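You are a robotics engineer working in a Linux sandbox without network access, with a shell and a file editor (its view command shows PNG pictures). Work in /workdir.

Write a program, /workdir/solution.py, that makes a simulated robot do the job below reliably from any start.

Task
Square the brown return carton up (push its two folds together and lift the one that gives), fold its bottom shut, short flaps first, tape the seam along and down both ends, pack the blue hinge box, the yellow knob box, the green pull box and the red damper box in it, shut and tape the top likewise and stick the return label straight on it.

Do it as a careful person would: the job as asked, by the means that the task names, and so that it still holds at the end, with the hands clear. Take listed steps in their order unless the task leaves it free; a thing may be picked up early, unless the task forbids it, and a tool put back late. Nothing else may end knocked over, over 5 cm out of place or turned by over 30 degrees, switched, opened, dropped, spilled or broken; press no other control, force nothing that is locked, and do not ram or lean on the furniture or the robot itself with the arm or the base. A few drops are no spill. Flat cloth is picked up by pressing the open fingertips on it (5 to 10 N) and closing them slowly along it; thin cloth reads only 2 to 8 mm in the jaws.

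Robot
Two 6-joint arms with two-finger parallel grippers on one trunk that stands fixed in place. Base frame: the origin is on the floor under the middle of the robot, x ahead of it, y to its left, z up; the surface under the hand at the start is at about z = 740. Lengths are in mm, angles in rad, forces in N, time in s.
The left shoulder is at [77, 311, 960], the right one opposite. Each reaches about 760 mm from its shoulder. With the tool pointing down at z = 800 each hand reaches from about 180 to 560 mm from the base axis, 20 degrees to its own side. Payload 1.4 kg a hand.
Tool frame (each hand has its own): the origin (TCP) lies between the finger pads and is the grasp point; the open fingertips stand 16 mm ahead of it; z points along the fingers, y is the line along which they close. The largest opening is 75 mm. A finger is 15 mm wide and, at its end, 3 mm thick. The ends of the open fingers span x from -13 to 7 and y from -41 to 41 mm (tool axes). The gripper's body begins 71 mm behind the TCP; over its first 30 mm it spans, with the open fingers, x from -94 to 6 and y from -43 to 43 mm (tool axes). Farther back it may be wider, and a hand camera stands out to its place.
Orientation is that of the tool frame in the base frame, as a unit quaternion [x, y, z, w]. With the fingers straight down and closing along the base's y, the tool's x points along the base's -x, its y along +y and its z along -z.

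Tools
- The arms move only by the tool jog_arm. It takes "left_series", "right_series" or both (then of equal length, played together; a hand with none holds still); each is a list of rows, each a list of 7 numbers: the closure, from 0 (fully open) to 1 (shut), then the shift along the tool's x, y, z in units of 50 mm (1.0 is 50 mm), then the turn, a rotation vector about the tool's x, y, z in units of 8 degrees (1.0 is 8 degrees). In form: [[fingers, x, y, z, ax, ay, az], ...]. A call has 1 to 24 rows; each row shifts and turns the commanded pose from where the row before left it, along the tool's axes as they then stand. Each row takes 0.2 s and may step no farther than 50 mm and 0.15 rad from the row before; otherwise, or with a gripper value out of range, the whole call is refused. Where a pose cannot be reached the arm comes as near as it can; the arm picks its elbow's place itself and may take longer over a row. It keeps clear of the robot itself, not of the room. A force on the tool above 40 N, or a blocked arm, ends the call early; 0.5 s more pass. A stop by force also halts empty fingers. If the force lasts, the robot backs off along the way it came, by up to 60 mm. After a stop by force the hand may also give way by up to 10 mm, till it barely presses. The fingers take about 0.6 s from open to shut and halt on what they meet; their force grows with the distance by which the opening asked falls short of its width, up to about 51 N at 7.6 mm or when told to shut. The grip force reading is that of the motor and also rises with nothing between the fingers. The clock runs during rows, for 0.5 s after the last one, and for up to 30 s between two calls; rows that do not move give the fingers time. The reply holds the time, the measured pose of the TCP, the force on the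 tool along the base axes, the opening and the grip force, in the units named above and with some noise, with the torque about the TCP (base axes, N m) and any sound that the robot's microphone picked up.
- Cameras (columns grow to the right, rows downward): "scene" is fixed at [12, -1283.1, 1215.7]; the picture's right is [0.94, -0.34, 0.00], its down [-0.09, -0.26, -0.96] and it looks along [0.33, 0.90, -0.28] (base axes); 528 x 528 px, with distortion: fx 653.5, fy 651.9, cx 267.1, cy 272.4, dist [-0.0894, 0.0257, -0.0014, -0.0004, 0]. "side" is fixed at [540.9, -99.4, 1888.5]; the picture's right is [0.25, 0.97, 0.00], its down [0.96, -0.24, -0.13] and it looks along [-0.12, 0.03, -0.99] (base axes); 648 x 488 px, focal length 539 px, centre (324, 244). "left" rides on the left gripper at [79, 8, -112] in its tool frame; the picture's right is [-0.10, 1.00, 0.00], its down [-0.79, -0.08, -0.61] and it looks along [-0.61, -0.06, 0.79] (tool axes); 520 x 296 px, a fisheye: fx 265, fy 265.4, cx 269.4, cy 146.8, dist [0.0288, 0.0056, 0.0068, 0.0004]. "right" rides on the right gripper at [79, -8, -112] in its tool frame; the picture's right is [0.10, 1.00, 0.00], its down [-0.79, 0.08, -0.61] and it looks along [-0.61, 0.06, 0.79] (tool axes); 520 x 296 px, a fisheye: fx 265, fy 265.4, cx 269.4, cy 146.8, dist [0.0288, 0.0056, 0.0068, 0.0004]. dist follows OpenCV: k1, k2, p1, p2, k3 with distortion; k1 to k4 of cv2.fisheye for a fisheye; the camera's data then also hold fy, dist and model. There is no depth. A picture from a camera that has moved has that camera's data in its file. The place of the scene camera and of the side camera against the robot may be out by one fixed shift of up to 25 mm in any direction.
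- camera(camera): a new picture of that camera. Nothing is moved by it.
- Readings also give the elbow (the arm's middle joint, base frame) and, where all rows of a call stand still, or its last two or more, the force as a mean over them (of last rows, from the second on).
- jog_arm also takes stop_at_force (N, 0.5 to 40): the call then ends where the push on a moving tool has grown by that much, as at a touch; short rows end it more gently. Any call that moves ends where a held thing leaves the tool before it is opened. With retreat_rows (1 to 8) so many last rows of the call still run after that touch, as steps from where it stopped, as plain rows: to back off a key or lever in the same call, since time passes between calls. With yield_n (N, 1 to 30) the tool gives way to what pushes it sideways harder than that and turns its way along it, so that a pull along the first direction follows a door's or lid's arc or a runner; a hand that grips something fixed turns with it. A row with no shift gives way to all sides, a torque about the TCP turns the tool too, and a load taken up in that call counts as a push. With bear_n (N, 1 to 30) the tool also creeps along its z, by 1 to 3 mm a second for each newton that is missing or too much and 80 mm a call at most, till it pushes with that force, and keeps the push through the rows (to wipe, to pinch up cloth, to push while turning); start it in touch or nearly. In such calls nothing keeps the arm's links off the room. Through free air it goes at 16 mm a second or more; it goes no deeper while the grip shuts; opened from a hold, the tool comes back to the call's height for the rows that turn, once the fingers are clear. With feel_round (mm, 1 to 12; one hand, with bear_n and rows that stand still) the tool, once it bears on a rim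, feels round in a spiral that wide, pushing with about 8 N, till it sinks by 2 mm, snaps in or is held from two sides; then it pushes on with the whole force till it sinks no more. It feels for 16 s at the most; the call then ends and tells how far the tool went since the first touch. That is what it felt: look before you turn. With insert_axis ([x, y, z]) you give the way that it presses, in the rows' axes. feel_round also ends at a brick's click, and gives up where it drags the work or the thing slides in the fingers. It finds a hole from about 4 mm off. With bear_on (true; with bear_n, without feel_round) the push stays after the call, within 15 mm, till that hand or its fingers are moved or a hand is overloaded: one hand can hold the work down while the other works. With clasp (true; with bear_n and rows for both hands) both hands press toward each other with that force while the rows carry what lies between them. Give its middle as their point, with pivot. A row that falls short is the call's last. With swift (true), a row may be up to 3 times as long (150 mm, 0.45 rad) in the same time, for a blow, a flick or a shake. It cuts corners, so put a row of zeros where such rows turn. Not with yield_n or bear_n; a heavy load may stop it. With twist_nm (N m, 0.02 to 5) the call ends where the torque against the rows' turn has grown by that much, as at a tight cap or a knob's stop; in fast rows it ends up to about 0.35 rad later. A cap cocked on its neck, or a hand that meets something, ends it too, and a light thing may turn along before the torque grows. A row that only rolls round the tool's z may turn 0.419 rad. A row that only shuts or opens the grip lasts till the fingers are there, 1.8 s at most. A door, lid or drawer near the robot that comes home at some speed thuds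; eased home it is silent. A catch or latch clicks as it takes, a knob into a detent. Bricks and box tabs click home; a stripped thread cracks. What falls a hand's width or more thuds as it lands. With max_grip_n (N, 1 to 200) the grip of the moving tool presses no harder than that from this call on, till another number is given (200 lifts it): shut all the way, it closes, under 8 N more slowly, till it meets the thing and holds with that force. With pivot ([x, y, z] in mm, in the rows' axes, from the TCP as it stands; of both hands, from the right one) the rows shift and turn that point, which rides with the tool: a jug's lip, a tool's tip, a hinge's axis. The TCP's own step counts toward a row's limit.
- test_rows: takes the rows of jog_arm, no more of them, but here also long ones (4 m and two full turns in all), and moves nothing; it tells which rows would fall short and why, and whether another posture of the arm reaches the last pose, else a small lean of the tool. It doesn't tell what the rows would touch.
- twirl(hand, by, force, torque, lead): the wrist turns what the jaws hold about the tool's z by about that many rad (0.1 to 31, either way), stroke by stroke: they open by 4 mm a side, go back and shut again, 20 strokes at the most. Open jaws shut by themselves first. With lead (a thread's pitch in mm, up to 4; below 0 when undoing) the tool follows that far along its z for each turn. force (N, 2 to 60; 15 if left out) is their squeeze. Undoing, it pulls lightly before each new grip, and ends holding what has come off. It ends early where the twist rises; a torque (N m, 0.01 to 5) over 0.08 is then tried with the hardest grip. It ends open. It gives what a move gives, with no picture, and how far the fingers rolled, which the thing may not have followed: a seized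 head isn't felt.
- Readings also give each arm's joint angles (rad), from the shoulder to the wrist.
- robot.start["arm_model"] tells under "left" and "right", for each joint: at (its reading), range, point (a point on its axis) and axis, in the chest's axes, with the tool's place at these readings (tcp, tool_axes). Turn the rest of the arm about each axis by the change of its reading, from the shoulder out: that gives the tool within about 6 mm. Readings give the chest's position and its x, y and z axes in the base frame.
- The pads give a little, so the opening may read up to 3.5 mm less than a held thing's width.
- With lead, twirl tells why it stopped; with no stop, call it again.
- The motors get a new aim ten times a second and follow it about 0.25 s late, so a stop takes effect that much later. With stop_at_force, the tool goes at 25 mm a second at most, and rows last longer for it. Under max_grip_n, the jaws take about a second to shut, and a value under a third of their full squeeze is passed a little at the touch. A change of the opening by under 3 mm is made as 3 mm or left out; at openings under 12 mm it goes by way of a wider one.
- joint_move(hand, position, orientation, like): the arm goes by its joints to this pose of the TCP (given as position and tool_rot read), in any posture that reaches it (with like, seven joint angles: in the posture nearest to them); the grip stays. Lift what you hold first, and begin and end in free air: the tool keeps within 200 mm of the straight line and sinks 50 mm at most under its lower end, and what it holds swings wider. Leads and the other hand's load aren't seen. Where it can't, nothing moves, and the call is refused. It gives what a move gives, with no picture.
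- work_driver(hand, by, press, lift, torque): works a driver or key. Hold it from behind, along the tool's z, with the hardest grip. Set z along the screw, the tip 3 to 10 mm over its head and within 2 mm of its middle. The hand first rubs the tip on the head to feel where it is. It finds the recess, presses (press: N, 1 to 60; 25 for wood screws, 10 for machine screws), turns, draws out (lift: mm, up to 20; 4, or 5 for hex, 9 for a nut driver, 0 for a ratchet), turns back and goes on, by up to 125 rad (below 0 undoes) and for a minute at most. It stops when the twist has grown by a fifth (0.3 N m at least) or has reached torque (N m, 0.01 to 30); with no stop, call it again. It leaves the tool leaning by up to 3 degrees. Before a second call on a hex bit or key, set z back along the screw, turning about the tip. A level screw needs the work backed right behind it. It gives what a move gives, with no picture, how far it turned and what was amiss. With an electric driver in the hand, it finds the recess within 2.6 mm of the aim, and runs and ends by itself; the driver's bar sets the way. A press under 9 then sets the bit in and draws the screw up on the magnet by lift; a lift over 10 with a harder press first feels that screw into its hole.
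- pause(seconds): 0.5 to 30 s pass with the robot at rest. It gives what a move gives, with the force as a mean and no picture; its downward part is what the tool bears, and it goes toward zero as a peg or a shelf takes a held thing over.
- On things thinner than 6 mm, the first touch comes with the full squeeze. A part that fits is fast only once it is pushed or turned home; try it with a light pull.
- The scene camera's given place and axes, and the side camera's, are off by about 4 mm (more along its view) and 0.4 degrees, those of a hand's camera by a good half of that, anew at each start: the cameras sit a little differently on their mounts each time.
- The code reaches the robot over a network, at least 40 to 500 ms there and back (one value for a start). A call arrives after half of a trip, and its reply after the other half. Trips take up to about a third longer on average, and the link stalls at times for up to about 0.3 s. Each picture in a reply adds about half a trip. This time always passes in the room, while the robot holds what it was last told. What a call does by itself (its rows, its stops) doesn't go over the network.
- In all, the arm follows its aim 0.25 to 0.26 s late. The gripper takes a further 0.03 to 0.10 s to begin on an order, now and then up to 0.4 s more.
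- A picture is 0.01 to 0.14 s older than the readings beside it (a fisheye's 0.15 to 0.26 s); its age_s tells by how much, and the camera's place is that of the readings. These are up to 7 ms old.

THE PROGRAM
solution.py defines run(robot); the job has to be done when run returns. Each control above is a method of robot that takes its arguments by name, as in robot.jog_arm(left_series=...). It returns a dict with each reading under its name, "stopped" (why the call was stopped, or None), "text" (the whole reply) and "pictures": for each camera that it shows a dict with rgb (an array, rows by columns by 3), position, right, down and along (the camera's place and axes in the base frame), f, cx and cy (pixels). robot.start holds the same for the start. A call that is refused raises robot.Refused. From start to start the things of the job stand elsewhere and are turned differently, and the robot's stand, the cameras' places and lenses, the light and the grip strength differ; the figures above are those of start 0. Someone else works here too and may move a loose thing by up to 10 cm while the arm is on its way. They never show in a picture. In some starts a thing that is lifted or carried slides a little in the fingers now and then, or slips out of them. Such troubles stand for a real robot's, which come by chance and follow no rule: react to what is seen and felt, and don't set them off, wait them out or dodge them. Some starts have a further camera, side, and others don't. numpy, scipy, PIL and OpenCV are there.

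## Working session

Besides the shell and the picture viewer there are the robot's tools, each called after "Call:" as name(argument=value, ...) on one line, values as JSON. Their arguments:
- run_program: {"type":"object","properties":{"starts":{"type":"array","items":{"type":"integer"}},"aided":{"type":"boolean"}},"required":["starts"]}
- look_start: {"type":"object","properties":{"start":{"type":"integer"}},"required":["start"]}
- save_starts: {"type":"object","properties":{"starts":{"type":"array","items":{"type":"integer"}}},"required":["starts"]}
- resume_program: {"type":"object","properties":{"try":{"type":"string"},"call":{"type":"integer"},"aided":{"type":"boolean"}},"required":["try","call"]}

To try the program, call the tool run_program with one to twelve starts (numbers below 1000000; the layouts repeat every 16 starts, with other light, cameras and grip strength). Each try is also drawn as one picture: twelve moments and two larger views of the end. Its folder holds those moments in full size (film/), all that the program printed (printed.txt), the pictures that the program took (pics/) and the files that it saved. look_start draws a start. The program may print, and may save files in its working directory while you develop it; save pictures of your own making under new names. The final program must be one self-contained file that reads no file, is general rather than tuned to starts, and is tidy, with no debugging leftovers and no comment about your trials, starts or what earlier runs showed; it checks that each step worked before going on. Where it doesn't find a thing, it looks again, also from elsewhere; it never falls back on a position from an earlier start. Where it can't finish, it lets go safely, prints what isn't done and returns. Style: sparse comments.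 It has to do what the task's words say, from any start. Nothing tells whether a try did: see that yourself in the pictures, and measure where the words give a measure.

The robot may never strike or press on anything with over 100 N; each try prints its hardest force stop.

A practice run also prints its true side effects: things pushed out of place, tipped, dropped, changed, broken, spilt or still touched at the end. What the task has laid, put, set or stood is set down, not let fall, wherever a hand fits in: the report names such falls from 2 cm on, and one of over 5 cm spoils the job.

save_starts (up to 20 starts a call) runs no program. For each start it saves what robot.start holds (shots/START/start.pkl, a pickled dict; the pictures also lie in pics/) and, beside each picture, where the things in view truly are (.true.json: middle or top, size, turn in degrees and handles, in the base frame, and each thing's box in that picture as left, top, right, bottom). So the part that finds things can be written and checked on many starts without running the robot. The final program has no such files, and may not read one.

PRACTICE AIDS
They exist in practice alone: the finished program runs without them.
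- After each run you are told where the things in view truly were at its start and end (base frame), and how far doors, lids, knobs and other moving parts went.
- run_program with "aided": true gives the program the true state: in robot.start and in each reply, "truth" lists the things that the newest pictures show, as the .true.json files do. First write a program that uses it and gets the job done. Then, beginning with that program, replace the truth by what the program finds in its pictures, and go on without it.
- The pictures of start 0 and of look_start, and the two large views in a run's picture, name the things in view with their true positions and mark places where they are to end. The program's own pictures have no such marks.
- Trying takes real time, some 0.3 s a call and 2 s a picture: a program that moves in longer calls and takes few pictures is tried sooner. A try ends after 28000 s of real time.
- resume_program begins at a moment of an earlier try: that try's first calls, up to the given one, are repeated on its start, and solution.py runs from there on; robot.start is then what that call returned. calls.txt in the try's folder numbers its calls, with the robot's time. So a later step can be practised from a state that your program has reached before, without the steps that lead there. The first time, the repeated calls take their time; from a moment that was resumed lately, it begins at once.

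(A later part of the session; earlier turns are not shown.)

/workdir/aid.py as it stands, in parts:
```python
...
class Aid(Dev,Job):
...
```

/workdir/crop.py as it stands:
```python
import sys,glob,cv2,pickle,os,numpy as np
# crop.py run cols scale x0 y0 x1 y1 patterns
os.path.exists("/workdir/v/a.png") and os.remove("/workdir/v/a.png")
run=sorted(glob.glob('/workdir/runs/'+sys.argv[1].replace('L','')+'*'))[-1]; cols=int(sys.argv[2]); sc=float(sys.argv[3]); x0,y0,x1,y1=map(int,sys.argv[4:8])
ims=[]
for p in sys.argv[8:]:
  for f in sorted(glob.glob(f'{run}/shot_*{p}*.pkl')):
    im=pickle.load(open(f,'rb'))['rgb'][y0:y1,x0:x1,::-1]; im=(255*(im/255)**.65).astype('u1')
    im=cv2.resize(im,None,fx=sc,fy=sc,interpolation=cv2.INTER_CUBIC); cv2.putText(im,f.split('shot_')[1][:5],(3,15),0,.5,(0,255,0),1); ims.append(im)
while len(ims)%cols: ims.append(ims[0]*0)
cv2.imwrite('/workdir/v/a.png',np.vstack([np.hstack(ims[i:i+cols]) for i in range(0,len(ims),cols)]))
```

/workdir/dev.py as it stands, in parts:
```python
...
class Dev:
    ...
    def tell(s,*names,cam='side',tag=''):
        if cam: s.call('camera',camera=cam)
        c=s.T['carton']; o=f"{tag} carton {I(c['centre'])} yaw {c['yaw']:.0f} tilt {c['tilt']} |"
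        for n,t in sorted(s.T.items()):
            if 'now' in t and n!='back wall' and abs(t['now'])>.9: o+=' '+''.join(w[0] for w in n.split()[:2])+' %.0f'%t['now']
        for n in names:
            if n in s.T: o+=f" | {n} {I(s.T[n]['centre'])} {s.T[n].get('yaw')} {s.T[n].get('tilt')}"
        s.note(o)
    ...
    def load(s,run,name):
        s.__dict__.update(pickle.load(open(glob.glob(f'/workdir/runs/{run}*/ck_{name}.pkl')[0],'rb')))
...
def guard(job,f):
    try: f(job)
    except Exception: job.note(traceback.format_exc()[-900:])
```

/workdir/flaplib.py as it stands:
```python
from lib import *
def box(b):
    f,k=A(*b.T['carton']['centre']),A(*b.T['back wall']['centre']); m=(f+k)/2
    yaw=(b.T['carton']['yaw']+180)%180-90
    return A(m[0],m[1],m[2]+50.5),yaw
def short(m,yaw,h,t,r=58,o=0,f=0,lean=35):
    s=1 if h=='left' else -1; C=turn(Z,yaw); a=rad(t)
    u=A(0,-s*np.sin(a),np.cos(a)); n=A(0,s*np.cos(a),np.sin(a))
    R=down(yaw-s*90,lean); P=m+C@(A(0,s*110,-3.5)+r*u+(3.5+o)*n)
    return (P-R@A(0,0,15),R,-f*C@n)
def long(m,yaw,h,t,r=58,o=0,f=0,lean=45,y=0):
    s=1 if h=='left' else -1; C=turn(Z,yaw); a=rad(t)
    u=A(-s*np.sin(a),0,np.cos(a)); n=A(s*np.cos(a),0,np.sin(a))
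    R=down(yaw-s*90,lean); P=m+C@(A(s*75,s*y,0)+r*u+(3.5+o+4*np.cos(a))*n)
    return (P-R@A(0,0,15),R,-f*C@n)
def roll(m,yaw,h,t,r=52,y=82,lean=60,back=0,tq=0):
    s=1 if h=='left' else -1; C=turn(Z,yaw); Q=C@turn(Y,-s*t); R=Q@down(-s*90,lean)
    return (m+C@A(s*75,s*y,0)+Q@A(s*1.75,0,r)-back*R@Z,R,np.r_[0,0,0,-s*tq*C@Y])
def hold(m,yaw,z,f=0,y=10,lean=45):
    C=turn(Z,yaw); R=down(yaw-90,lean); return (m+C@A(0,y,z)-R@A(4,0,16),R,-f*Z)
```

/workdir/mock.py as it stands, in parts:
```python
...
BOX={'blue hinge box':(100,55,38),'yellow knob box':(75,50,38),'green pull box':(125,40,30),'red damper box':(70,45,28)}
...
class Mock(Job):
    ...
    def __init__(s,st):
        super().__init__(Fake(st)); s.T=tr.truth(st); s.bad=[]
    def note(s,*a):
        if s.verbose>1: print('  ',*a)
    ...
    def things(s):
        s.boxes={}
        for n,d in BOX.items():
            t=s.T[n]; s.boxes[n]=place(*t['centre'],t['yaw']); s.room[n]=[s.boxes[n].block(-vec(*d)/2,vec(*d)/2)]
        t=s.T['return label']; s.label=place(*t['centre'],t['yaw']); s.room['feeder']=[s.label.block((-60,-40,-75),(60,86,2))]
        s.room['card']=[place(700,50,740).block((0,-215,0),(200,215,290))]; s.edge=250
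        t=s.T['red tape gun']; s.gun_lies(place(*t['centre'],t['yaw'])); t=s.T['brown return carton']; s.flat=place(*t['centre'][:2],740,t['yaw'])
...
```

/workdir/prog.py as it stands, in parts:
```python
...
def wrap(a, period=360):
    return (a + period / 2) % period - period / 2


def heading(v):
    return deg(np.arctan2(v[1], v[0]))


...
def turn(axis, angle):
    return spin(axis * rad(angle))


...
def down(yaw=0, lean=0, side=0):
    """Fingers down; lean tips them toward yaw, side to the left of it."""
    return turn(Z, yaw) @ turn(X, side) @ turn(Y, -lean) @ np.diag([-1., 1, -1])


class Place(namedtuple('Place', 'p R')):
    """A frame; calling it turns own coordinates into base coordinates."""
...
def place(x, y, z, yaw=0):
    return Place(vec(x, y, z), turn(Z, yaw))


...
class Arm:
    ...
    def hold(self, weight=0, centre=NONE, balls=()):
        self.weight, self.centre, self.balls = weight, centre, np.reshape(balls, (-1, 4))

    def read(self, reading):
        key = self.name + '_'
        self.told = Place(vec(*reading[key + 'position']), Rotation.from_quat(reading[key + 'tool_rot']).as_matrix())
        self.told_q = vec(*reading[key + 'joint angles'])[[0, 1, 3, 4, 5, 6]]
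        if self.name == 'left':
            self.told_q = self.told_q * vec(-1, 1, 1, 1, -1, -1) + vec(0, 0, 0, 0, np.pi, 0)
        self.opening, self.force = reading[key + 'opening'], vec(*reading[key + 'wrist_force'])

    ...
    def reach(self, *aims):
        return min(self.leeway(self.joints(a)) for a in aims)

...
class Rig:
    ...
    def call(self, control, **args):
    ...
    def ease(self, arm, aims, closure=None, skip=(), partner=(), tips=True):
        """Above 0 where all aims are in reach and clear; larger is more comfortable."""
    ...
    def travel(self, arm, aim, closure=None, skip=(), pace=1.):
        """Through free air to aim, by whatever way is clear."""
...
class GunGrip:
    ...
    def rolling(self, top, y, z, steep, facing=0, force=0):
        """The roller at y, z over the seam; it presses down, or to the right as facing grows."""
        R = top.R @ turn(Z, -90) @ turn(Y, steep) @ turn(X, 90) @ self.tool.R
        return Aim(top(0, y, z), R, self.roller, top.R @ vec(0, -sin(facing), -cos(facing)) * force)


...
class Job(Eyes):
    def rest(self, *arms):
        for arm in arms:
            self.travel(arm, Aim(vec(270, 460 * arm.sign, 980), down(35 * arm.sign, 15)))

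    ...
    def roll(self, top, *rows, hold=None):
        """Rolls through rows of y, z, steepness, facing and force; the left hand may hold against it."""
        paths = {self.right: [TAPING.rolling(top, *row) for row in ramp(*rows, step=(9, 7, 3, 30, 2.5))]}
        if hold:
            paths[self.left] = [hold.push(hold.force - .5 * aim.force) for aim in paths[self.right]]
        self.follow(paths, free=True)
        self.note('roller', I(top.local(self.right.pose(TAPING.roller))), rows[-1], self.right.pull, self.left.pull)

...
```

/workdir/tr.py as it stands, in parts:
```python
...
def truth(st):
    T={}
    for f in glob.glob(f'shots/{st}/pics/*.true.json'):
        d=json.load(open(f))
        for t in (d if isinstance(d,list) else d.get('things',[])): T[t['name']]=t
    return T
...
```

View /workdir/v/a.png

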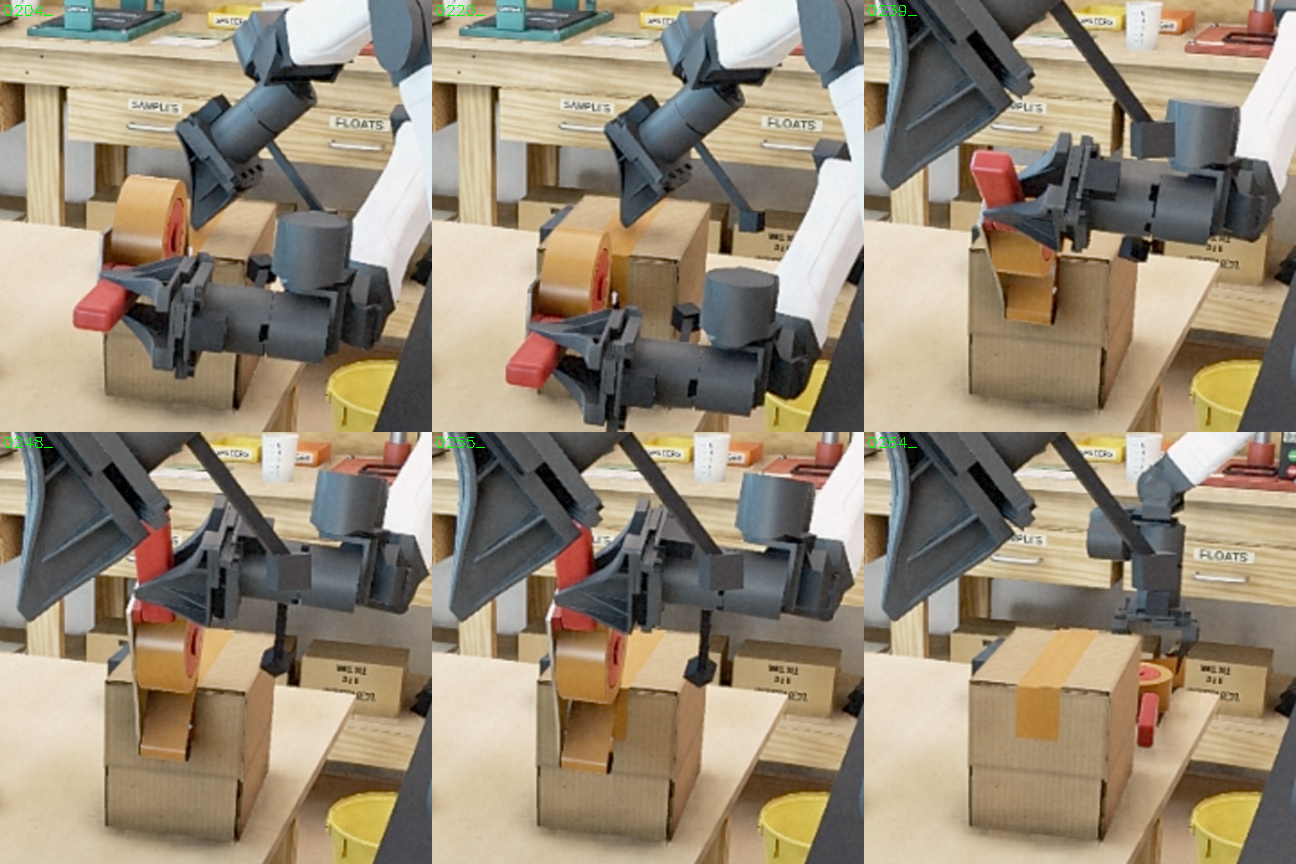

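```bash
cd /workdir; cat > solution.py <<'E'
import sys; sys.path.insert(0,'/workdir')
from aid import *
def main(b):
    b.load('069','leg2'); L,R=b.arms; top=b.top
    b.go(R,*[TAPING.rolling(top,END+3,-LEG,a) for a in range(0,41,5)])
    for a in range(45,76,5):
        b.roll(top,(END,-LEG,a-1,90,0),(END,-LEG,a,90,0)); b.tell('red tape gun')
    b.call('camera',camera='scene')
    for d in range(10,150,10):
        b.go(R,TAPING.rolling(top,END+d,-LEG,60)); b.note(d)
    b.tell('red tape gun'); b.call('camera',camera='scene')
def run(robot): guard(Aid(robot),main)
E
```

```text
(no output)
```

Call:
resume_program(try="069_start12", call=223, aided=true)

```text
start 12: the program ran to its end; ended at 423 s after 32 calls; force stops 0; side effects: rc gun is still touched; picture: runs/070_start12/film.png
truly, at the start (base frame, mm): brown return carton middle [430.0, 133.0, 742.0], turned -94.0 degrees; blue hinge box middle [457.0, 318.0, 759.0], turned 5.0 degrees; brown return carton inside top [386.0, 137.0, 818.0], turned -94.0 degrees; yellow knob box middle [555.0, 435.0, 759.0], turned 135.0 degrees; green pull box middle [685.0, 58.0, 755.0], turned -119.0 degrees; red damper box middle [673.0, 280.0, 754.0], turned -76.0 degrees; return label middle [547.0, -405.0, 815.0], turned -90.0 degrees; brown return carton back bottom flap middle [330.0, -9.0, 751.0], turned to 0.0 degrees (shut 90.0, open 0.0); brown return carton back wall middle [418.0, -16.0, 751.0], turned to 178.0 degrees (shut 90.0, open 0.0); brown return carton left bottom flap middle [348.0, 175.0, 748.0], turned to 0.0 degrees (shut 90.0, open 0.0); brown return carton left wall middle [433.0, 168.0, 748.0], turned to 2.0 degrees (shut 90.0, open 0.0); brown return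 carton front bottom flap middle [341.0, 140.0, 742.0], turned to 0.0 degrees (shut 90.0, open 0.0); brown return carton back top flap middle [507.0, -23.0, 751.0], turned to 0.0 degrees (shut 90.0, open 0.0); brown return carton left top flap middle [517.0, 162.0, 748.0], turned to 0.0 degrees (shut 90.0, open 0.0); brown return carton front top flap middle [519.0, 126.0, 742.0], turned to 0.0 degrees (shut 90.0, open 0.0); red tape gun middle [545.0, -205.0, 769.0], turned 24.0 degrees
truly, at the end (base frame, mm): brown return carton middle [350.0, -118.0, 866.0], turned -86.0 degrees; blue hinge box middle [457.0, 318.0, 759.0], turned 5.0 degrees; brown return carton inside top [426.0, -112.0, 911.0], turned -86.0 degrees; yellow knob box middle [555.0, 435.0, 759.0], turned 135.0 degrees; green pull box middle [685.0, 58.0, 755.0], turned -119.0 degrees; red damper box middle [673.0, 280.0, 754.0], turned -76.0 degrees; return label middle [547.0, -405.0, 815.0], turned -90.0 degrees; red tape gun middle [394.0, 208.0, 1015.0], turned -82.0 degrees; brown return carton left wall middle [418.0, 2.0, 866.0], turned to 91.9 degrees (shut 90.0, open 0.0); brown return carton left bottom flap middle [422.0, -36.0, 911.0], turned to 94.1 degrees (shut 90.0, open 0.0); brown return carton left top flap middle [418.0, 2.0, 782.0], turned to -0.0 degrees (shut 90.0, open 0.0); brown return carton back bottom flap middle [464.0, -105.0, 917.0], turned to 90.4 degrees (shut 90.0, open 0.0); brown return carton front bottom flap middle [388.0, -115.0, 917.0], turned to 90.4 degrees (shut 90.0, open 0.0); brown return carton back wall middle [503.0, -102.0, 866.0], turned to 88.1 degrees (shut 90.0, open 0.0)
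truly, parts that move: brown return carton back bottom flap turns from 90 (shut) to 0 (open) degrees: 0 at the start, 0 to 90.5 on the way, 90.4 at the end; brown return carton back wall turns from 90 (shut) to 0 (open) degrees: 178 at the start, 88.1 to 178 on the way, 88.1 at the end; brown return carton left bottom flap turns from 90 (shut) to 0 (open) degrees: 0 at the start, 0 to 94.2 on the way, 94.1 at the end; brown return carton left wall turns from 90 (shut) to 0 (open) degrees: 2 at the start, 2 to 91.9 on the way, 91.9 at the end; brown return carton front bottom flap turns from 90 (shut) to 0 (open) degrees: 0 at the start, 0 to 90.5 on the way, 90.4 at the end; brown return carton back top flap turns from 90 (shut) to 0 (open) degrees: 0 at the start, 0 to 2 on the way, 1.2 at the end; brown return carton left top flap turns from 90 (shut) to 0 (open) degrees: 0 at the start, 0 to 0 on the way, -0 at the end; brown return carton front top flap turns from 90 (shut) to 0 (open) degrees: 0 at the start, -0.1 to 1.1 on the way, 1 at the end
```

```bash
cd /workdir; ./ll | cut -c1-150; python3 crop.py L 2 2.2 220 130 460 330 scene
```

```text
[225 396s] roller [5 131 -62] (125.5, -58, 45, 90, 0) [0.5 -0.4 -0.3] [0. 0. 0.]
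[226 396s] carton [336 -99 866] yaw -85 tilt 90 | bb 90 bt 1 fb 90 ft 1 lb 94 lw 92 rb 94 rw 92 | red tape gun [395 107 990] -84.0 91
[227 398s] roller [3 129 -60] (125.5, -58, 50, 90, 0) [0.1 -0.6 0. ] [0. 0. 0.]
[228 398s] carton [336 -99 866] yaw -85 tilt 90 | bb 90 bt 1 fb 90 ft 1 lb 94 lw 92 rb 94 rw 92 | red tape gun [395 96 996] -84.0 91
[229 399s] roller [2 127 -57] (125.5, -58, 55, 90, 0) [-0.2 -0.6 0. ] [0. 0. 0.]
[230 399s] carton [336 -99 866] yaw -85 tilt 90 | bb 90 bt 1 fb 90 ft 1 lb 94 lw 92 rb 94 rw 92 | red tape gun [395 82 1001] -84.0 91
[231 401s] roller [1 126 -57] (125.5, -58, 60, 90, 0) [-0.2 -0.6 -0.1] [0. 0. 0.]
[232 401s] carton [336 -100 866] yaw -86 tilt 90 | bb 90 bt 1 fb 90 ft 1 lb 94 lw 92 rb 94 rw 92 | red tape gun [395 71 1005] -84.0 91
[233 402s] roller [2 129 -57] (125.5, -58, 65, 90, 0) [-0.4 -0.7 -0.2] [0. 0. 0.]
[234 402s] carton [337 -103 866] yaw -86 tilt 90 | bb 90 bt 1 fb 90 ft 1 lb 94 lw 92 rb 94 rw 92 | red tape gun [396 60 1007] -83.0 91
[235 404s] roller [1 127 -55] (125.5, -58, 70, 90, 0) [-0.4 -0.8 -0.4] [0. 0. 0.]
[236 404s] carton [338 -110 866] yaw -86 tilt 90 | bb 90 bt 1 fb 90 ft 1 lb 94 lw 92 rb 94 rw 92 | red tape gun [398 48 1008] -83.0 91
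[237 405s] roller [2 128 -56] (125.5, -58, 75, 90, 0) [-0.6 -0.8 -0.5] [0. 0. 0.]
[238 405s] carton [339 -117 866] yaw -86 tilt 90 | bb 90 bt 1 fb 90 ft 1 lb 94 lw 92 rb 94 rw 92 | red tape gun [399 37 1007] -81.0 91
[240 408s] 10
[241 409s] 20
[242 410s] 30
[243 411s] 40
[244 412s] 50
[245 413s] heard: snap
[245 413s] 60
[246 414s] 70
[247 415s] 80
[248 416s] 90
[249 417s] 100
[250 418s] 110
[251 419s] 120
[252 420s] 130
[253 421s] 140
[254 421s] carton [339 -118 866] yaw -86 tilt 90 | bb 90 bt 1 fb 90 ft 1 lb 94 lw 92 rb 94 rw 92 | red tape gun [383 208 1015] -82.0 92
```

View /workdir/v/a.png

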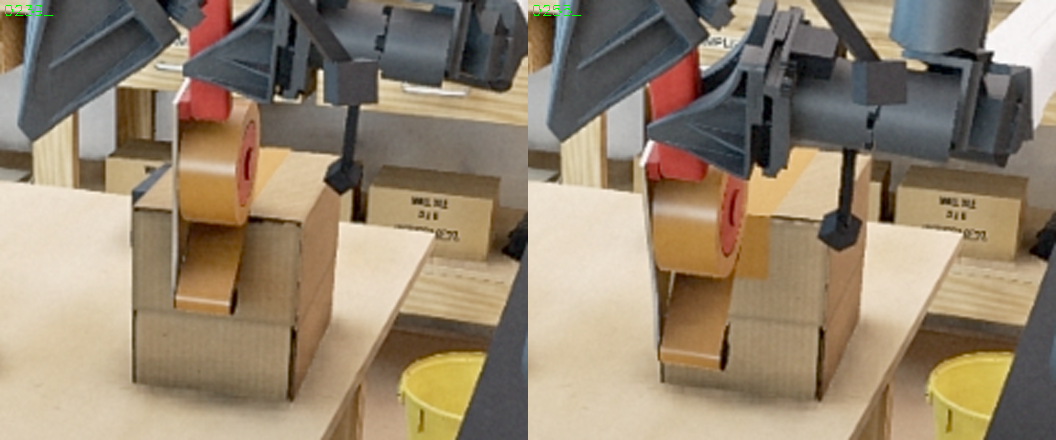

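```bash
cd /workdir
cat exp_flip2.py; cat fliplib.py | head -60; ./ll 059 | tail -40 | cut -c1-170
```

```text
import sys; sys.path.insert(0,'/workdir')
from flaplib import *
from fliplib import *
def run(robot):
    b=Bot(robot,('055_start12',279),cal=12); b.tell('red tape gun')
    m,yaw=box(b); C=turn(Z,yaw)
    o=A(m[0],m[1],740); F=7
    def tip(h,x,z,f=0,gap=0,fz=0):
        s=1 if h=='left' else -1; R=down(yaw-s*90,82); P=o+C@A(x,s*(113.5+gap),z); r=R@A(-8,0,15); w=C@A(0,-s*f,fz)
        return (P-r,R,np.r_[w,np.cross(r,w)/1000])
    mv=lambda pts,**k:b.both(*[[tip(h,*p) for p in pts] for h in ('left','right')],**k)
    px,pz=-48,145; r0=np.hypot(78.5-px,pz); a0=deg(np.arctan2(pz,px-78.5))
    mv([(px,pz,0,25)],gl=1,gr=1); mv([(px,pz,0,0),(px,pz,F,0)],v=6); b.tell(); b.look('left')
    def arc(e,t,fz=0): a=rad(a0-t); return (e+r0*np.cos(a),r0*np.sin(a),F,0,fz)
    mv([arc(78.5,t) for t in (3,6)],v=5); b.tell()
    mv([arc(78.5,t) for t in (10,16,22)],v=8); b.tell()
    mv([arc(-50,22)],v=15); b.tell(); b.look('scene')
    mv([arc(-50,t,-.7) for t in (30,38,46,54)],v=10); b.tell(); b.look('scene')
    mv([arc(-50,t,-.7) for t in (62,70,78,84,90)],v=10); b.tell(); b.look('scene')
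    x,z=arc(-50,90)[:2]; mv([(x,z,0,0),(x,z,0,30),(x,z+40,0,70)],v=10); b.tell(); b.look('scene')
    parts(b,'carton','back wall','left wall','right wall')
    c=(A(*b.T['carton']['centre'])+A(*b.T['back wall']['centre']))/2; c[2]=740
    l,r=[A(*b.T[k+' wall']['centre']) for k in ('left','right')]; yaw=deg(np.arctan2(*(l-r)[[1,0]]))-90; b.say(c,yaw)
    e0=c+turn(Z,yaw)@X*54; e1=A(430-78,-80,740)
    def st(): b.tell(); parts(b,'left wall','right wall','back wall','carton')
    at=lambda e,th,beta,yaw=0,depth=28:tip_pose(e,yaw,th,beta,-1,0,depth,35)
    e0=e0+0*X
    p,R=at(e0,0,0,yaw)
    b.both([b.cmd['left'][0]+A(-50,120,60),(A(300,420,950),down(0,10))],[b.cmd['right'][0]+A(-100,-10,60),(p-R@A(0,0,55),R)],gl=0,gr=.3)
    b.go('right',(p,R),v=10); b.grip('right',1); st(); b.look('scene')
    b.go('right',at(e0-40*X,20,0,yaw),at(e0-110*X,42,0,yaw),v=12,w=5); st()
    b.go('right',at(e1+A(10,0,30),60,0),v=12,w=5); st()
    b.go('right',at(e1+10*Z,75,0),at(e1+5*Z,85,0),at(e1,90,0),v=10,w=4); st(); b.look('scene')
    b.grip('right',.5)
    p,R=b.cmd['right'][:2]; b.go('right',(p-R@A(0,0,55),R),v=10); st(); b.look('scene')
from lib import *
def clamp(h, c, C, at, F=0, gap=0, kap=38, phi=23):
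    """C: columns forward, left, up at the start of the flip; at=(forward, up) offset of the contact"""
    s = 1 if h == 'left' else -1; n = -s * Y; f = turn(Y, phi) @ X
    R = C @ frame(np.cos(rad(kap)) * n + np.sin(rad(kap)) * f, -f)
    P = c + C @ A(at[0], s * (113.5 + gap), at[1]); r = R @ A(6, 0, 16); w = F * C @ n
    return (P - r, R, np.r_[w, np.cross(r, w) / 1000])
def flip(b, c, C, at, c1, yaw1, h0, h1, F=8, n=12, cuts=(0,99)):
    P = {h: [] for h in b.g}; y0 = deg(np.arctan2(C[1, 0], C[0, 0]))
    for t in np.linspace(0, 1, n + 1):
        a = rad(90 * t); q = c + (c1 - c) * t; q[2] = 755 + h0 * np.cos(a) + h1 * np.sin(a)
        for h in P: P[h].append(clamp(h, q, turn(Z, y0 + (yaw1 - y0) * t) @ turn(Y, 90 * t), at, F))
    for h in P: P[h].append(clamp(h, A(*c1[:2], 740 + h1), turn(Z, yaw1) @ turn(Y, 90), at, F))
    for i,j in zip(cuts,cuts[1:]):
        b.both(P['left'][i:j], P['right'][i:j], v=12, w=5); b.tell(); b.look('scene')
def parts(b, *names):
    b.say('   ', {n: I(b.T[n]['centre']).tolist() for n in names if n in b.T})
def tip_pose(e, yaw, th, beta, side, y=0, depth=18, psi=0):
    """e: pivot edge's middle on the table; th: pitch of the tube; beta: outward bend of the held flap"""
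    C = turn(Z, yaw) @ turn(Y, th); Fl = C @ turn(Y, beta)
    P = e + C @ A(-177, y, 155) - Fl @ X * (76 - depth)
    return P, Fl @ turn(Z, psi) @ frame(X, side * Y)
292 r [390 -179 926] lag [-9 0 4] [0 10 -1] F [0 -7 3] o 0 
 carton [365 -47 934] yaw -91 tilt 137 | bb 90 bt 1 fb 90 lb 90 lw 90 rb 90 rw 90
 UNREACHABLE right [407.5 -179.5 919.1] 32.6 [-11. 63. 171. 144. 18. -206.]
295 l [500 79 856] lag [-1 -1 -4] [1 1 1] F [-3 5 0] o 0 
295 r [498 -178 865] lag [-3 1 4] [0 3 -1] F [-3 -3 0] o 0 
 carton [480 -46 895] yaw -90 tilt 180 | bb 90 bt 1 fb 90 lb 90 lw 90 rb 90 rw 90
 UNREACHABLE right [501. -179.5 860.7] 12.0 [-9. 105. 117. 146. 16. -206.]
298 l [501 149 901] lag [0 0 0] [0 0 0] F [-1 1 0] o 0 
298 r [585 -232 879] lag [84 17 -22] [1 -8 -7] F [-4 10 -6] o 0 
 carton [480 -45 895] yaw -91 tilt 180 | bb 90 bt 1 fb 90 lb 90 lw 90 rb 90 rw 90
 {'carton': [480, -45, 895], 'back wall': [483, -49, 866], 'left wall': [482, 67, 819], 'right wall': [479, -157, 818]}
[481.5 -47. 740. ] -0.7673083150896929
 UNREACHABLE left [488.5 179.5 915.7] 6.9 [-9. 91. 121. 154. 16. -206.]
 UNREACHABLE right [467.7 -252.8 920.7] 89.6 [-27. 106. 96. 154. 24. -206.]
302 l [340 380 952] lag [40 -40 2] [-15 -15 -20] F [2 0 1] o 75 
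302 r [286 -105 826] lag [21 -29 -69] [-13 25 3] F [1 0 2] o 53 
 ["right hand out of reach, app: row 3 (row 3: the arm would meet the robot's body; short by 12.0 mm and 0.035 rad)"]
 UNREACHABLE right [272.6 -70.5 895. ] 223.9 [129. 93. 305. -154. 227. -156.]
303 r [286 -105 826] lag [-25 -60 -69] [-13 25 3] F [0 0 2] o 53 
 ["right hand out of reach, app: row 1 (row 1: the arm would meet the robot's body; short by 16.0 mm and 0.122 rad)"]
304 grip r [285 -106 823] lag [-25 -62 -72] [-14 25 3] F [0 -1 -2] o 0 
 ["right hand out of reach, app: row 1 (row 1: the arm would meet the robot's body; short by 10.0 mm and 0.105 rad)"]
 carton [480 -45 895] yaw -91 tilt 180 | bb 90 bt 1 fb 90 lb 90 lw 90 rb 90 rw 90
 {'left wall': [482, 67, 819], 'right wall': [479, -157, 818], 'back wall': [481, -44, 742], 'carton': [480, -45, 895]}
 UNREACHABLE right [314.3 -44.8 904.7] 119.2 [114. 65. 294. -154. 211. -152.]
307 r [290 -96 826] lag [-72 -49 -179] [-16 -21 8] F [1 -1 -1] o 0 
 ["right hand out of reach, app: row 2 (row 2: the arm would meet the robot's body; short by 15.0 mm and 0.122 rad)"]
 carton [480 -45 895] yaw -91 tilt 180 | bb 90 bt 1 fb 90 lb 90 lw 90 rb 90 rw 90
 {'left wall': [482, 67, 819], 'right wall': [479, -157, 818], 'back wall': [481, -44, 742], 'carton': [480, -45, 895]}
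309 r [382 -78 1041] lag [-2 2 -1] [0 -1 0] F [-3 0 -2] o 0 
 carton [480 -45 895] yaw -91 tilt 180 | bb 90 bt 1 fb 90 lb 90 lw 90 rb 90 rw 90
 {'left wall': [482, 67, 819], 'right wall': [479, -157, 818], 'back wall': [481, -44, 742], 'carton': [480, -45, 895]}
311 r [507 -79 969] lag [0 1 4] [0 -1 0] F [-4 -1 -2] o 0 
 carton [480 -45 895] yaw -91 tilt 180 | bb 90 bt 1 fb 90 lb 90 lw 90 rb 90 rw 90
 {'left wall': [482, 67, 819], 'right wall': [479, -157, 818], 'back wall': [481, -44, 742], 'carton': [480, -45, 895]}
314 grip r [507 -78 969] lag [0 2 4] [0 -1 0] F [-4 0 -1] o 38 
 UNREACHABLE right [507. -106.3 1002.5] 15.4 [29. 89. 47. 154. 99. -122.]
315 r [544 -98 1034] lag [37 14 24] [3 -12 0] F [-4 0 -2] o 38 
 carton [480 -45 895] yaw -91 tilt 180 | bb 90 bt 1 fb 90 lb 90 lw 90 rb 90 rw 90
 {'left wall': [482, 67, 819], 'right wall': [479, -157, 818], 'back wall': [481, -44, 742], 'carton': [480, -45, 895]}
```

```bash
cd /workdir; cat lay.py; cat tr.py; python3 lay.py; ls v
```

```text
from lib import *
os.path.exists('v/a.png') and os.remove('v/a.png')
ims=[]; sc=.3
for st in range(16):
    c=pickle.load(open(f'shots/{st}/start.pkl','rb'))['pictures']['side']
    v,u=np.mgrid[0:int(800*sc),0:int(1300*sc)]
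    P=np.c_[(900-v/sc).ravel(),(650-u/sc).ravel(),np.full(u.size,745)]
    m=project(c,P).astype('f4').reshape(*u.shape,2)
    im=cv2.remap(c['rgb'][:,:,::-1].copy(),m[...,0],m[...,1],cv2.INTER_AREA)
    px=lambda x,y:(int((650-y)*sc),int((900-x)*sc))
    for y in (300,-300): cv2.circle(im,px(60,y),int(490*sc),(0,255,0),1)
    cv2.putText(im,str(st),(3,15),0,.5,(0,0,255),2); ims.append(im)
cv2.imwrite('v/a.png',np.vstack([np.hstack(ims[i:i+4]) for i in range(0,16,4)]))
from lib import *
import glob,warnings; warnings.simplefilter('ignore')
def truth(st):
    T={}
    for f in glob.glob(f'shots/{st}/pics/*.true.json'):
        d=json.load(open(f))
        for t in (d if isinstance(d,list) else d.get('things',[])): T[t['name']]=t
    return T
if __name__=='__main__':
  for st in range(16):
    T=truth(st); out=[]
    for n in ('blue hinge box','yellow knob box','green pull box','red damper box'):
        if n not in T: out.append('--'); continue
        t=T[n]; c=A(*t['centre']); best=None
        for lean in (0,10,20,30,40,50,60):
            for side in (0,-10,10,-20,20):
              for yaw in (t['yaw'],t['yaw']+180):
                m=min(cik('left',c+Z*z,down(yaw,lean,side))[1] for z in (5,50))
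                cost=lean+5*abs(side)
                if m>2 and (best is None or cost<best[0]): best=(cost,lean,side)
        az=deg(np.arctan2(c[1]-300,c[0]-60))
        out.append('(%d,%d) r%d d%d %s'%(c[0],c[1],np.hypot(c[0]-60,c[1]-300),(t['yaw']-az+90)%180-90,best and best[1:]))
    print(st,' | '.join(out), '| lab',I(T['return label']['centre'][:2]),T['return label']['yaw'])
a.png
all_scene.png
all_side.png
b.png
```

View /workdir/v/a.png

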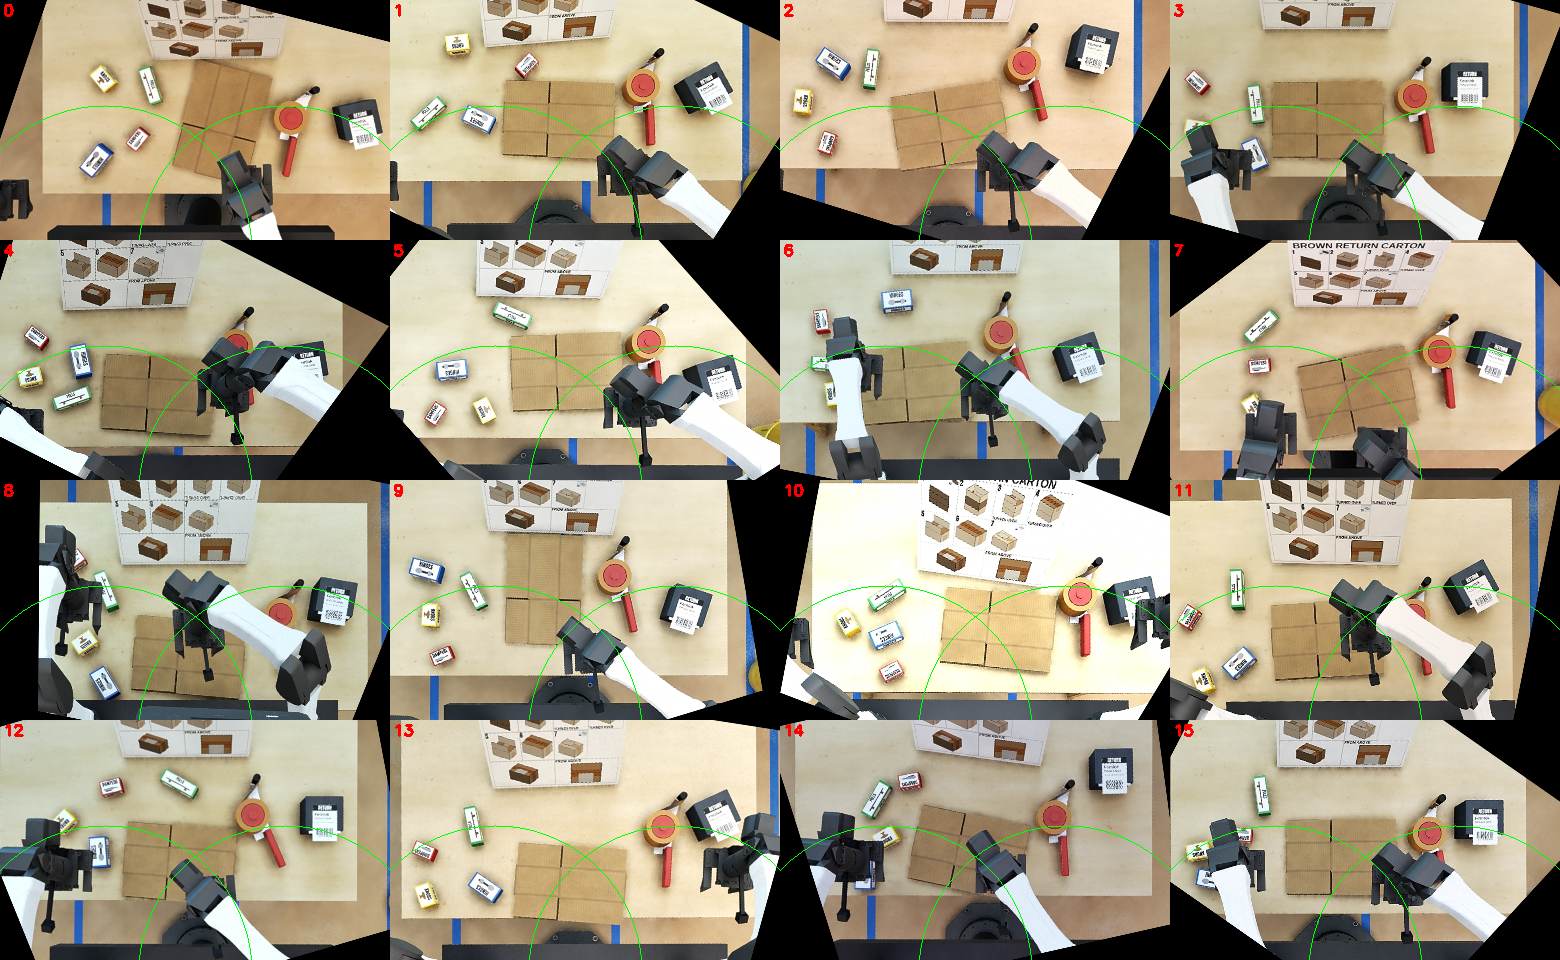

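```bash
cd /workdir; cat > t.py <<'E'
from mock import *
for st in range(16):
    b=Mock(st); b.things(); L=b.left; b.rest(b.right); out=[]
    for n,(l,w,h) in BOX.items():
        box=b.boxes[n]; opts=[]
        for flip,lean,side,skew,off in product((0,180),(0,10,20,30,40,48,55),(0,-10,10,-20,20),(0,-12,12,-24,24,-34,34),(0,.5,1)):
            if w/cos(skew)+18*abs(sin(skew))/cos(skew)+h*.6*abs(sin(side))>69: continue
            opts.append((lean+3*abs(side)+3*abs(skew)+15*off,flip,lean,side,skew,off))
        res=None
        for c,flip,lean,side,skew,off in sorted(opts):
            P=Place(box.p,box.R@turn(Z,flip)); a=Aim(P(-off*(l/2-18),0,h/2-20),P.R@down(skew,lean,side),TIP)
            if L.reach(a,a.by(45*Z))>2 and b.ease(L,[a],0,[n,'carton','table'])>3: res=(lean,side,skew,off); break
        az=heading(box.p-L.base)
        out.append(f'r{norm((box.p-L.base)[:2]):.0f} d{wrap(box.yaw-az,180):.0f} {res}')
    print(st,' | '.join(out))
E
python3 t.py | sed 's/, /,/g'
```

```text
0 r306 d-43 (0,0,0,0) | r572 d41 (30,0,0,0) | r573 d35 (20,0,0,0.5) | r391 d-22 (0,0,0,0)Traceback (most recent call last):
  File "/workdir/t.py", line 3, in <module>
    b=Mock(st); b.things(); L=b.left; b.rest(b.right); out=[]
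                ~~~~~~~~^^
  File "/workdir/mock.py", line 48, in things
    t=s.T['red tape gun']; s.gun_lies(place(*t['centre'],t['yaw'])); t=s.T['brown return carton']; s.flat=place(*t['centre'][:2],740,t['yaw'])
      ~~~^^^^^^^^^^^^^^^^
KeyError: 'red tape gun'
```

```bash
cd /workdir; python3 - <<'E'
import tr
for st in range(16):
    a,b=tr.truth(st),tr.truth(st+16)
    need=['blue hinge box','yellow knob box','green pull box','red damper box','red tape gun','return label','brown return carton']
    print(st,[n for n in need if n not in a],[n for n in need if n not in a and n not in b], max(abs(a[n]['centre'][0]-b[n]['centre'][0]) for n in need if n in a and n in b), [k for k in {**a,**b} if k not in need and 'carton' not in k])
E
```

```text
0 [] [] 0.0 []
1 ['red tape gun'] ['red tape gun'] 0.0 []
2 ['red tape gun'] ['red tape gun'] 0.0 []
3 [] [] 0.0 []
4 [] [] 0.0 []
5 [] [] 0.0 []
6 [] [] 0.0 []
7 ['red tape gun'] [] 0.0 ['label feeder']
8 ['red tape gun'] [] 0.0 []
9 [] [] 0.0 ['label feeder']
10 [] [] 0.0 ['label feeder']
11 [] [] 0.0 []
12 [] [] 0.0 ['label feeder']
13 [] [] 0.0 ['label feeder']
14 [] [] 0.0 []
15 [] [] 0.0 []
```

```bash
cd /workdir; python3 - <<'E'
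s=open('mock.py').read()
s=s.replace("s.T=tr.truth(st); s.bad=[]","s.T={**tr.truth(st+16),**tr.truth(st)}; s.bad=[]\n        s.T.setdefault('red tape gun',dict(centre=[{1:592,2:668}.get(st,0),{1:-197,2:-168}.get(st,0),769],yaw={1:0,2:8}.get(st,0)))")
open('mock.py','w').write(s)
E
python3 t.py | sed 's/, /,/g'
```

```text
0 r306 d-43 (0,0,0,0) | r572 d41 (30,0,0,0) | r573 d35 (20,0,0,0.5) | r391 d-22 (0,0,0,0)
1 r444 d58 (0,0,0,0) | r699 d88 None | r509 d-73 (0,0,0,0) | r632 d-36 (48,0,12,1)
2 r655 d41 (48,0,0,0.5) | r572 d-34 (30,0,0,0) | r619 d-11 (30,0,0,0.5) | r416 d-46 (0,0,0,0)
3 r323 d10 (0,0,0,0) | r478 d46 (0,0,0,0) | r485 d-2 (0,0,0,0.5) | r613 d20 (30,0,0,0.5)
4 r429 d0 (0,0,0,0) | r446 d68 (0,0,0,0) | r321 d87 (0,0,0,0) | r552 d27 (20,0,0,0)
5 r436 d78 (0,0,0,0) | r280 d19 (0,0,0,0) | r596 d72 (0,20,0,0) | r333 d-69 (0,0,0,0)
6 r637 d-80 (40,20,12,0.5) | r365 d-18 (0,0,0,0) | r463 d63 (0,0,0,0) | r607 d-13 (30,0,0,0)
7 r191 d76 (0,0,0,0) | r297 d20 (0,0,0,0) | r558 d-50 (20,0,0,0.5) | r429 d-90 (0,0,0,0)
8 r173 d34 (0,0,0,0) | r311 d-66 (0,0,0,0) | r481 d22 (0,0,0,0) | r586 d-62 (0,-10,0,0)
9 r582 d52 (30,0,0,0.5) | r441 d-32 (0,0,0,0) | r476 d19 (0,0,0,0) | r307 d80 (0,0,0,0)
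10 r323 d-68 (0,0,0,0) | r388 d10 (0,0,0,0) | r457 d-57 (0,0,0,0) | r205 d-59 (0,0,0,0)
11 r266 d-74 (0,0,0,0) | r299 d-33 (0,0,0,0) | r498 d-13 (0,0,0,0.5) | r486 d-68 (0,0,0,0)
12 r398 d2 (0,0,0,0) | r513 d-60 (0,0,0,0) | r670 d82 (55,-10,-34,0.5) | r613 d-74 (0,-20,0,0)
13 r290 d51 (0,0,0,0) | r341 d-20 (0,0,0,0) | r499 d4 (0,0,0,0.5) | r469 d38 (0,0,0,0)
14 r318 d-14 (0,0,0,0) | r431 d-61 (0,0,0,0) | r558 d-33 (20,0,0,0) | r624 d-73 None
15 r370 d44 (0,0,0,0) | r473 d68 (0,0,0,0) | r584 d3 (20,0,0,0.5) | r466 d71 (0,0,0,0)
```

```bash
cd /workdir; cat > t.py <<'E'
from mock import *
b=Mock(12); L=b.left
for lean in (45,55,60,65):
    print(lean,max(r for r in range(400,800,2) if L.reach(Aim(vec(60+r,300,765),down(0,lean),TIP))>1),end='; ')
print()
for spot in (place(400,25,740,7),place(410,40,740,7),place(410,70,740,7),place(400,60,740,15)):
  print(spot.p,spot.yaw)
  for x,y in ((-30,15),(28,15)):
    out=[]
    for z in (30,60,90,105,120,150,180,200,220):
        P=spot(x,y,z); az=heading(P-L.base)
        out.append(next((l for l in range(0,50,2) if L.reach(Aim(P,turn(Z,az)@turn(Y,-l)@turn(Z,-az)@spot.R@down(-90)))>3),None))
    print('  ',x,y,out)
E
python3 t.py
```

```text
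45 682; 55 718; 60 732; 65 744; 
[400.  25. 740.] 7.0
   -30 15 [0, 0, 0, 0, 0, 0, 0, 0, 2]
   28 15 [0, 0, 0, 0, 0, 0, 0, 4, 6]
[410.  40. 740.] 7.0
   -30 15 [0, 0, 0, 0, 0, 0, 0, 0, 0]
   28 15 [0, 0, 0, 0, 0, 0, 0, 4, 6]
[410.  70. 740.] 7.0
   -30 15 [0, 0, 0, 0, 0, 0, 0, 0, 0]
   28 15 [0, 0, 0, 0, 0, 0, 0, 0, 4]
[400.  60. 740.] 15.000000000000002
   -30 15 [0, 0, 0, 0, 0, 0, 0, 0, 0]
   28 15 [0, 0, 0, 0, 0, 0, 0, 0, 4]
```

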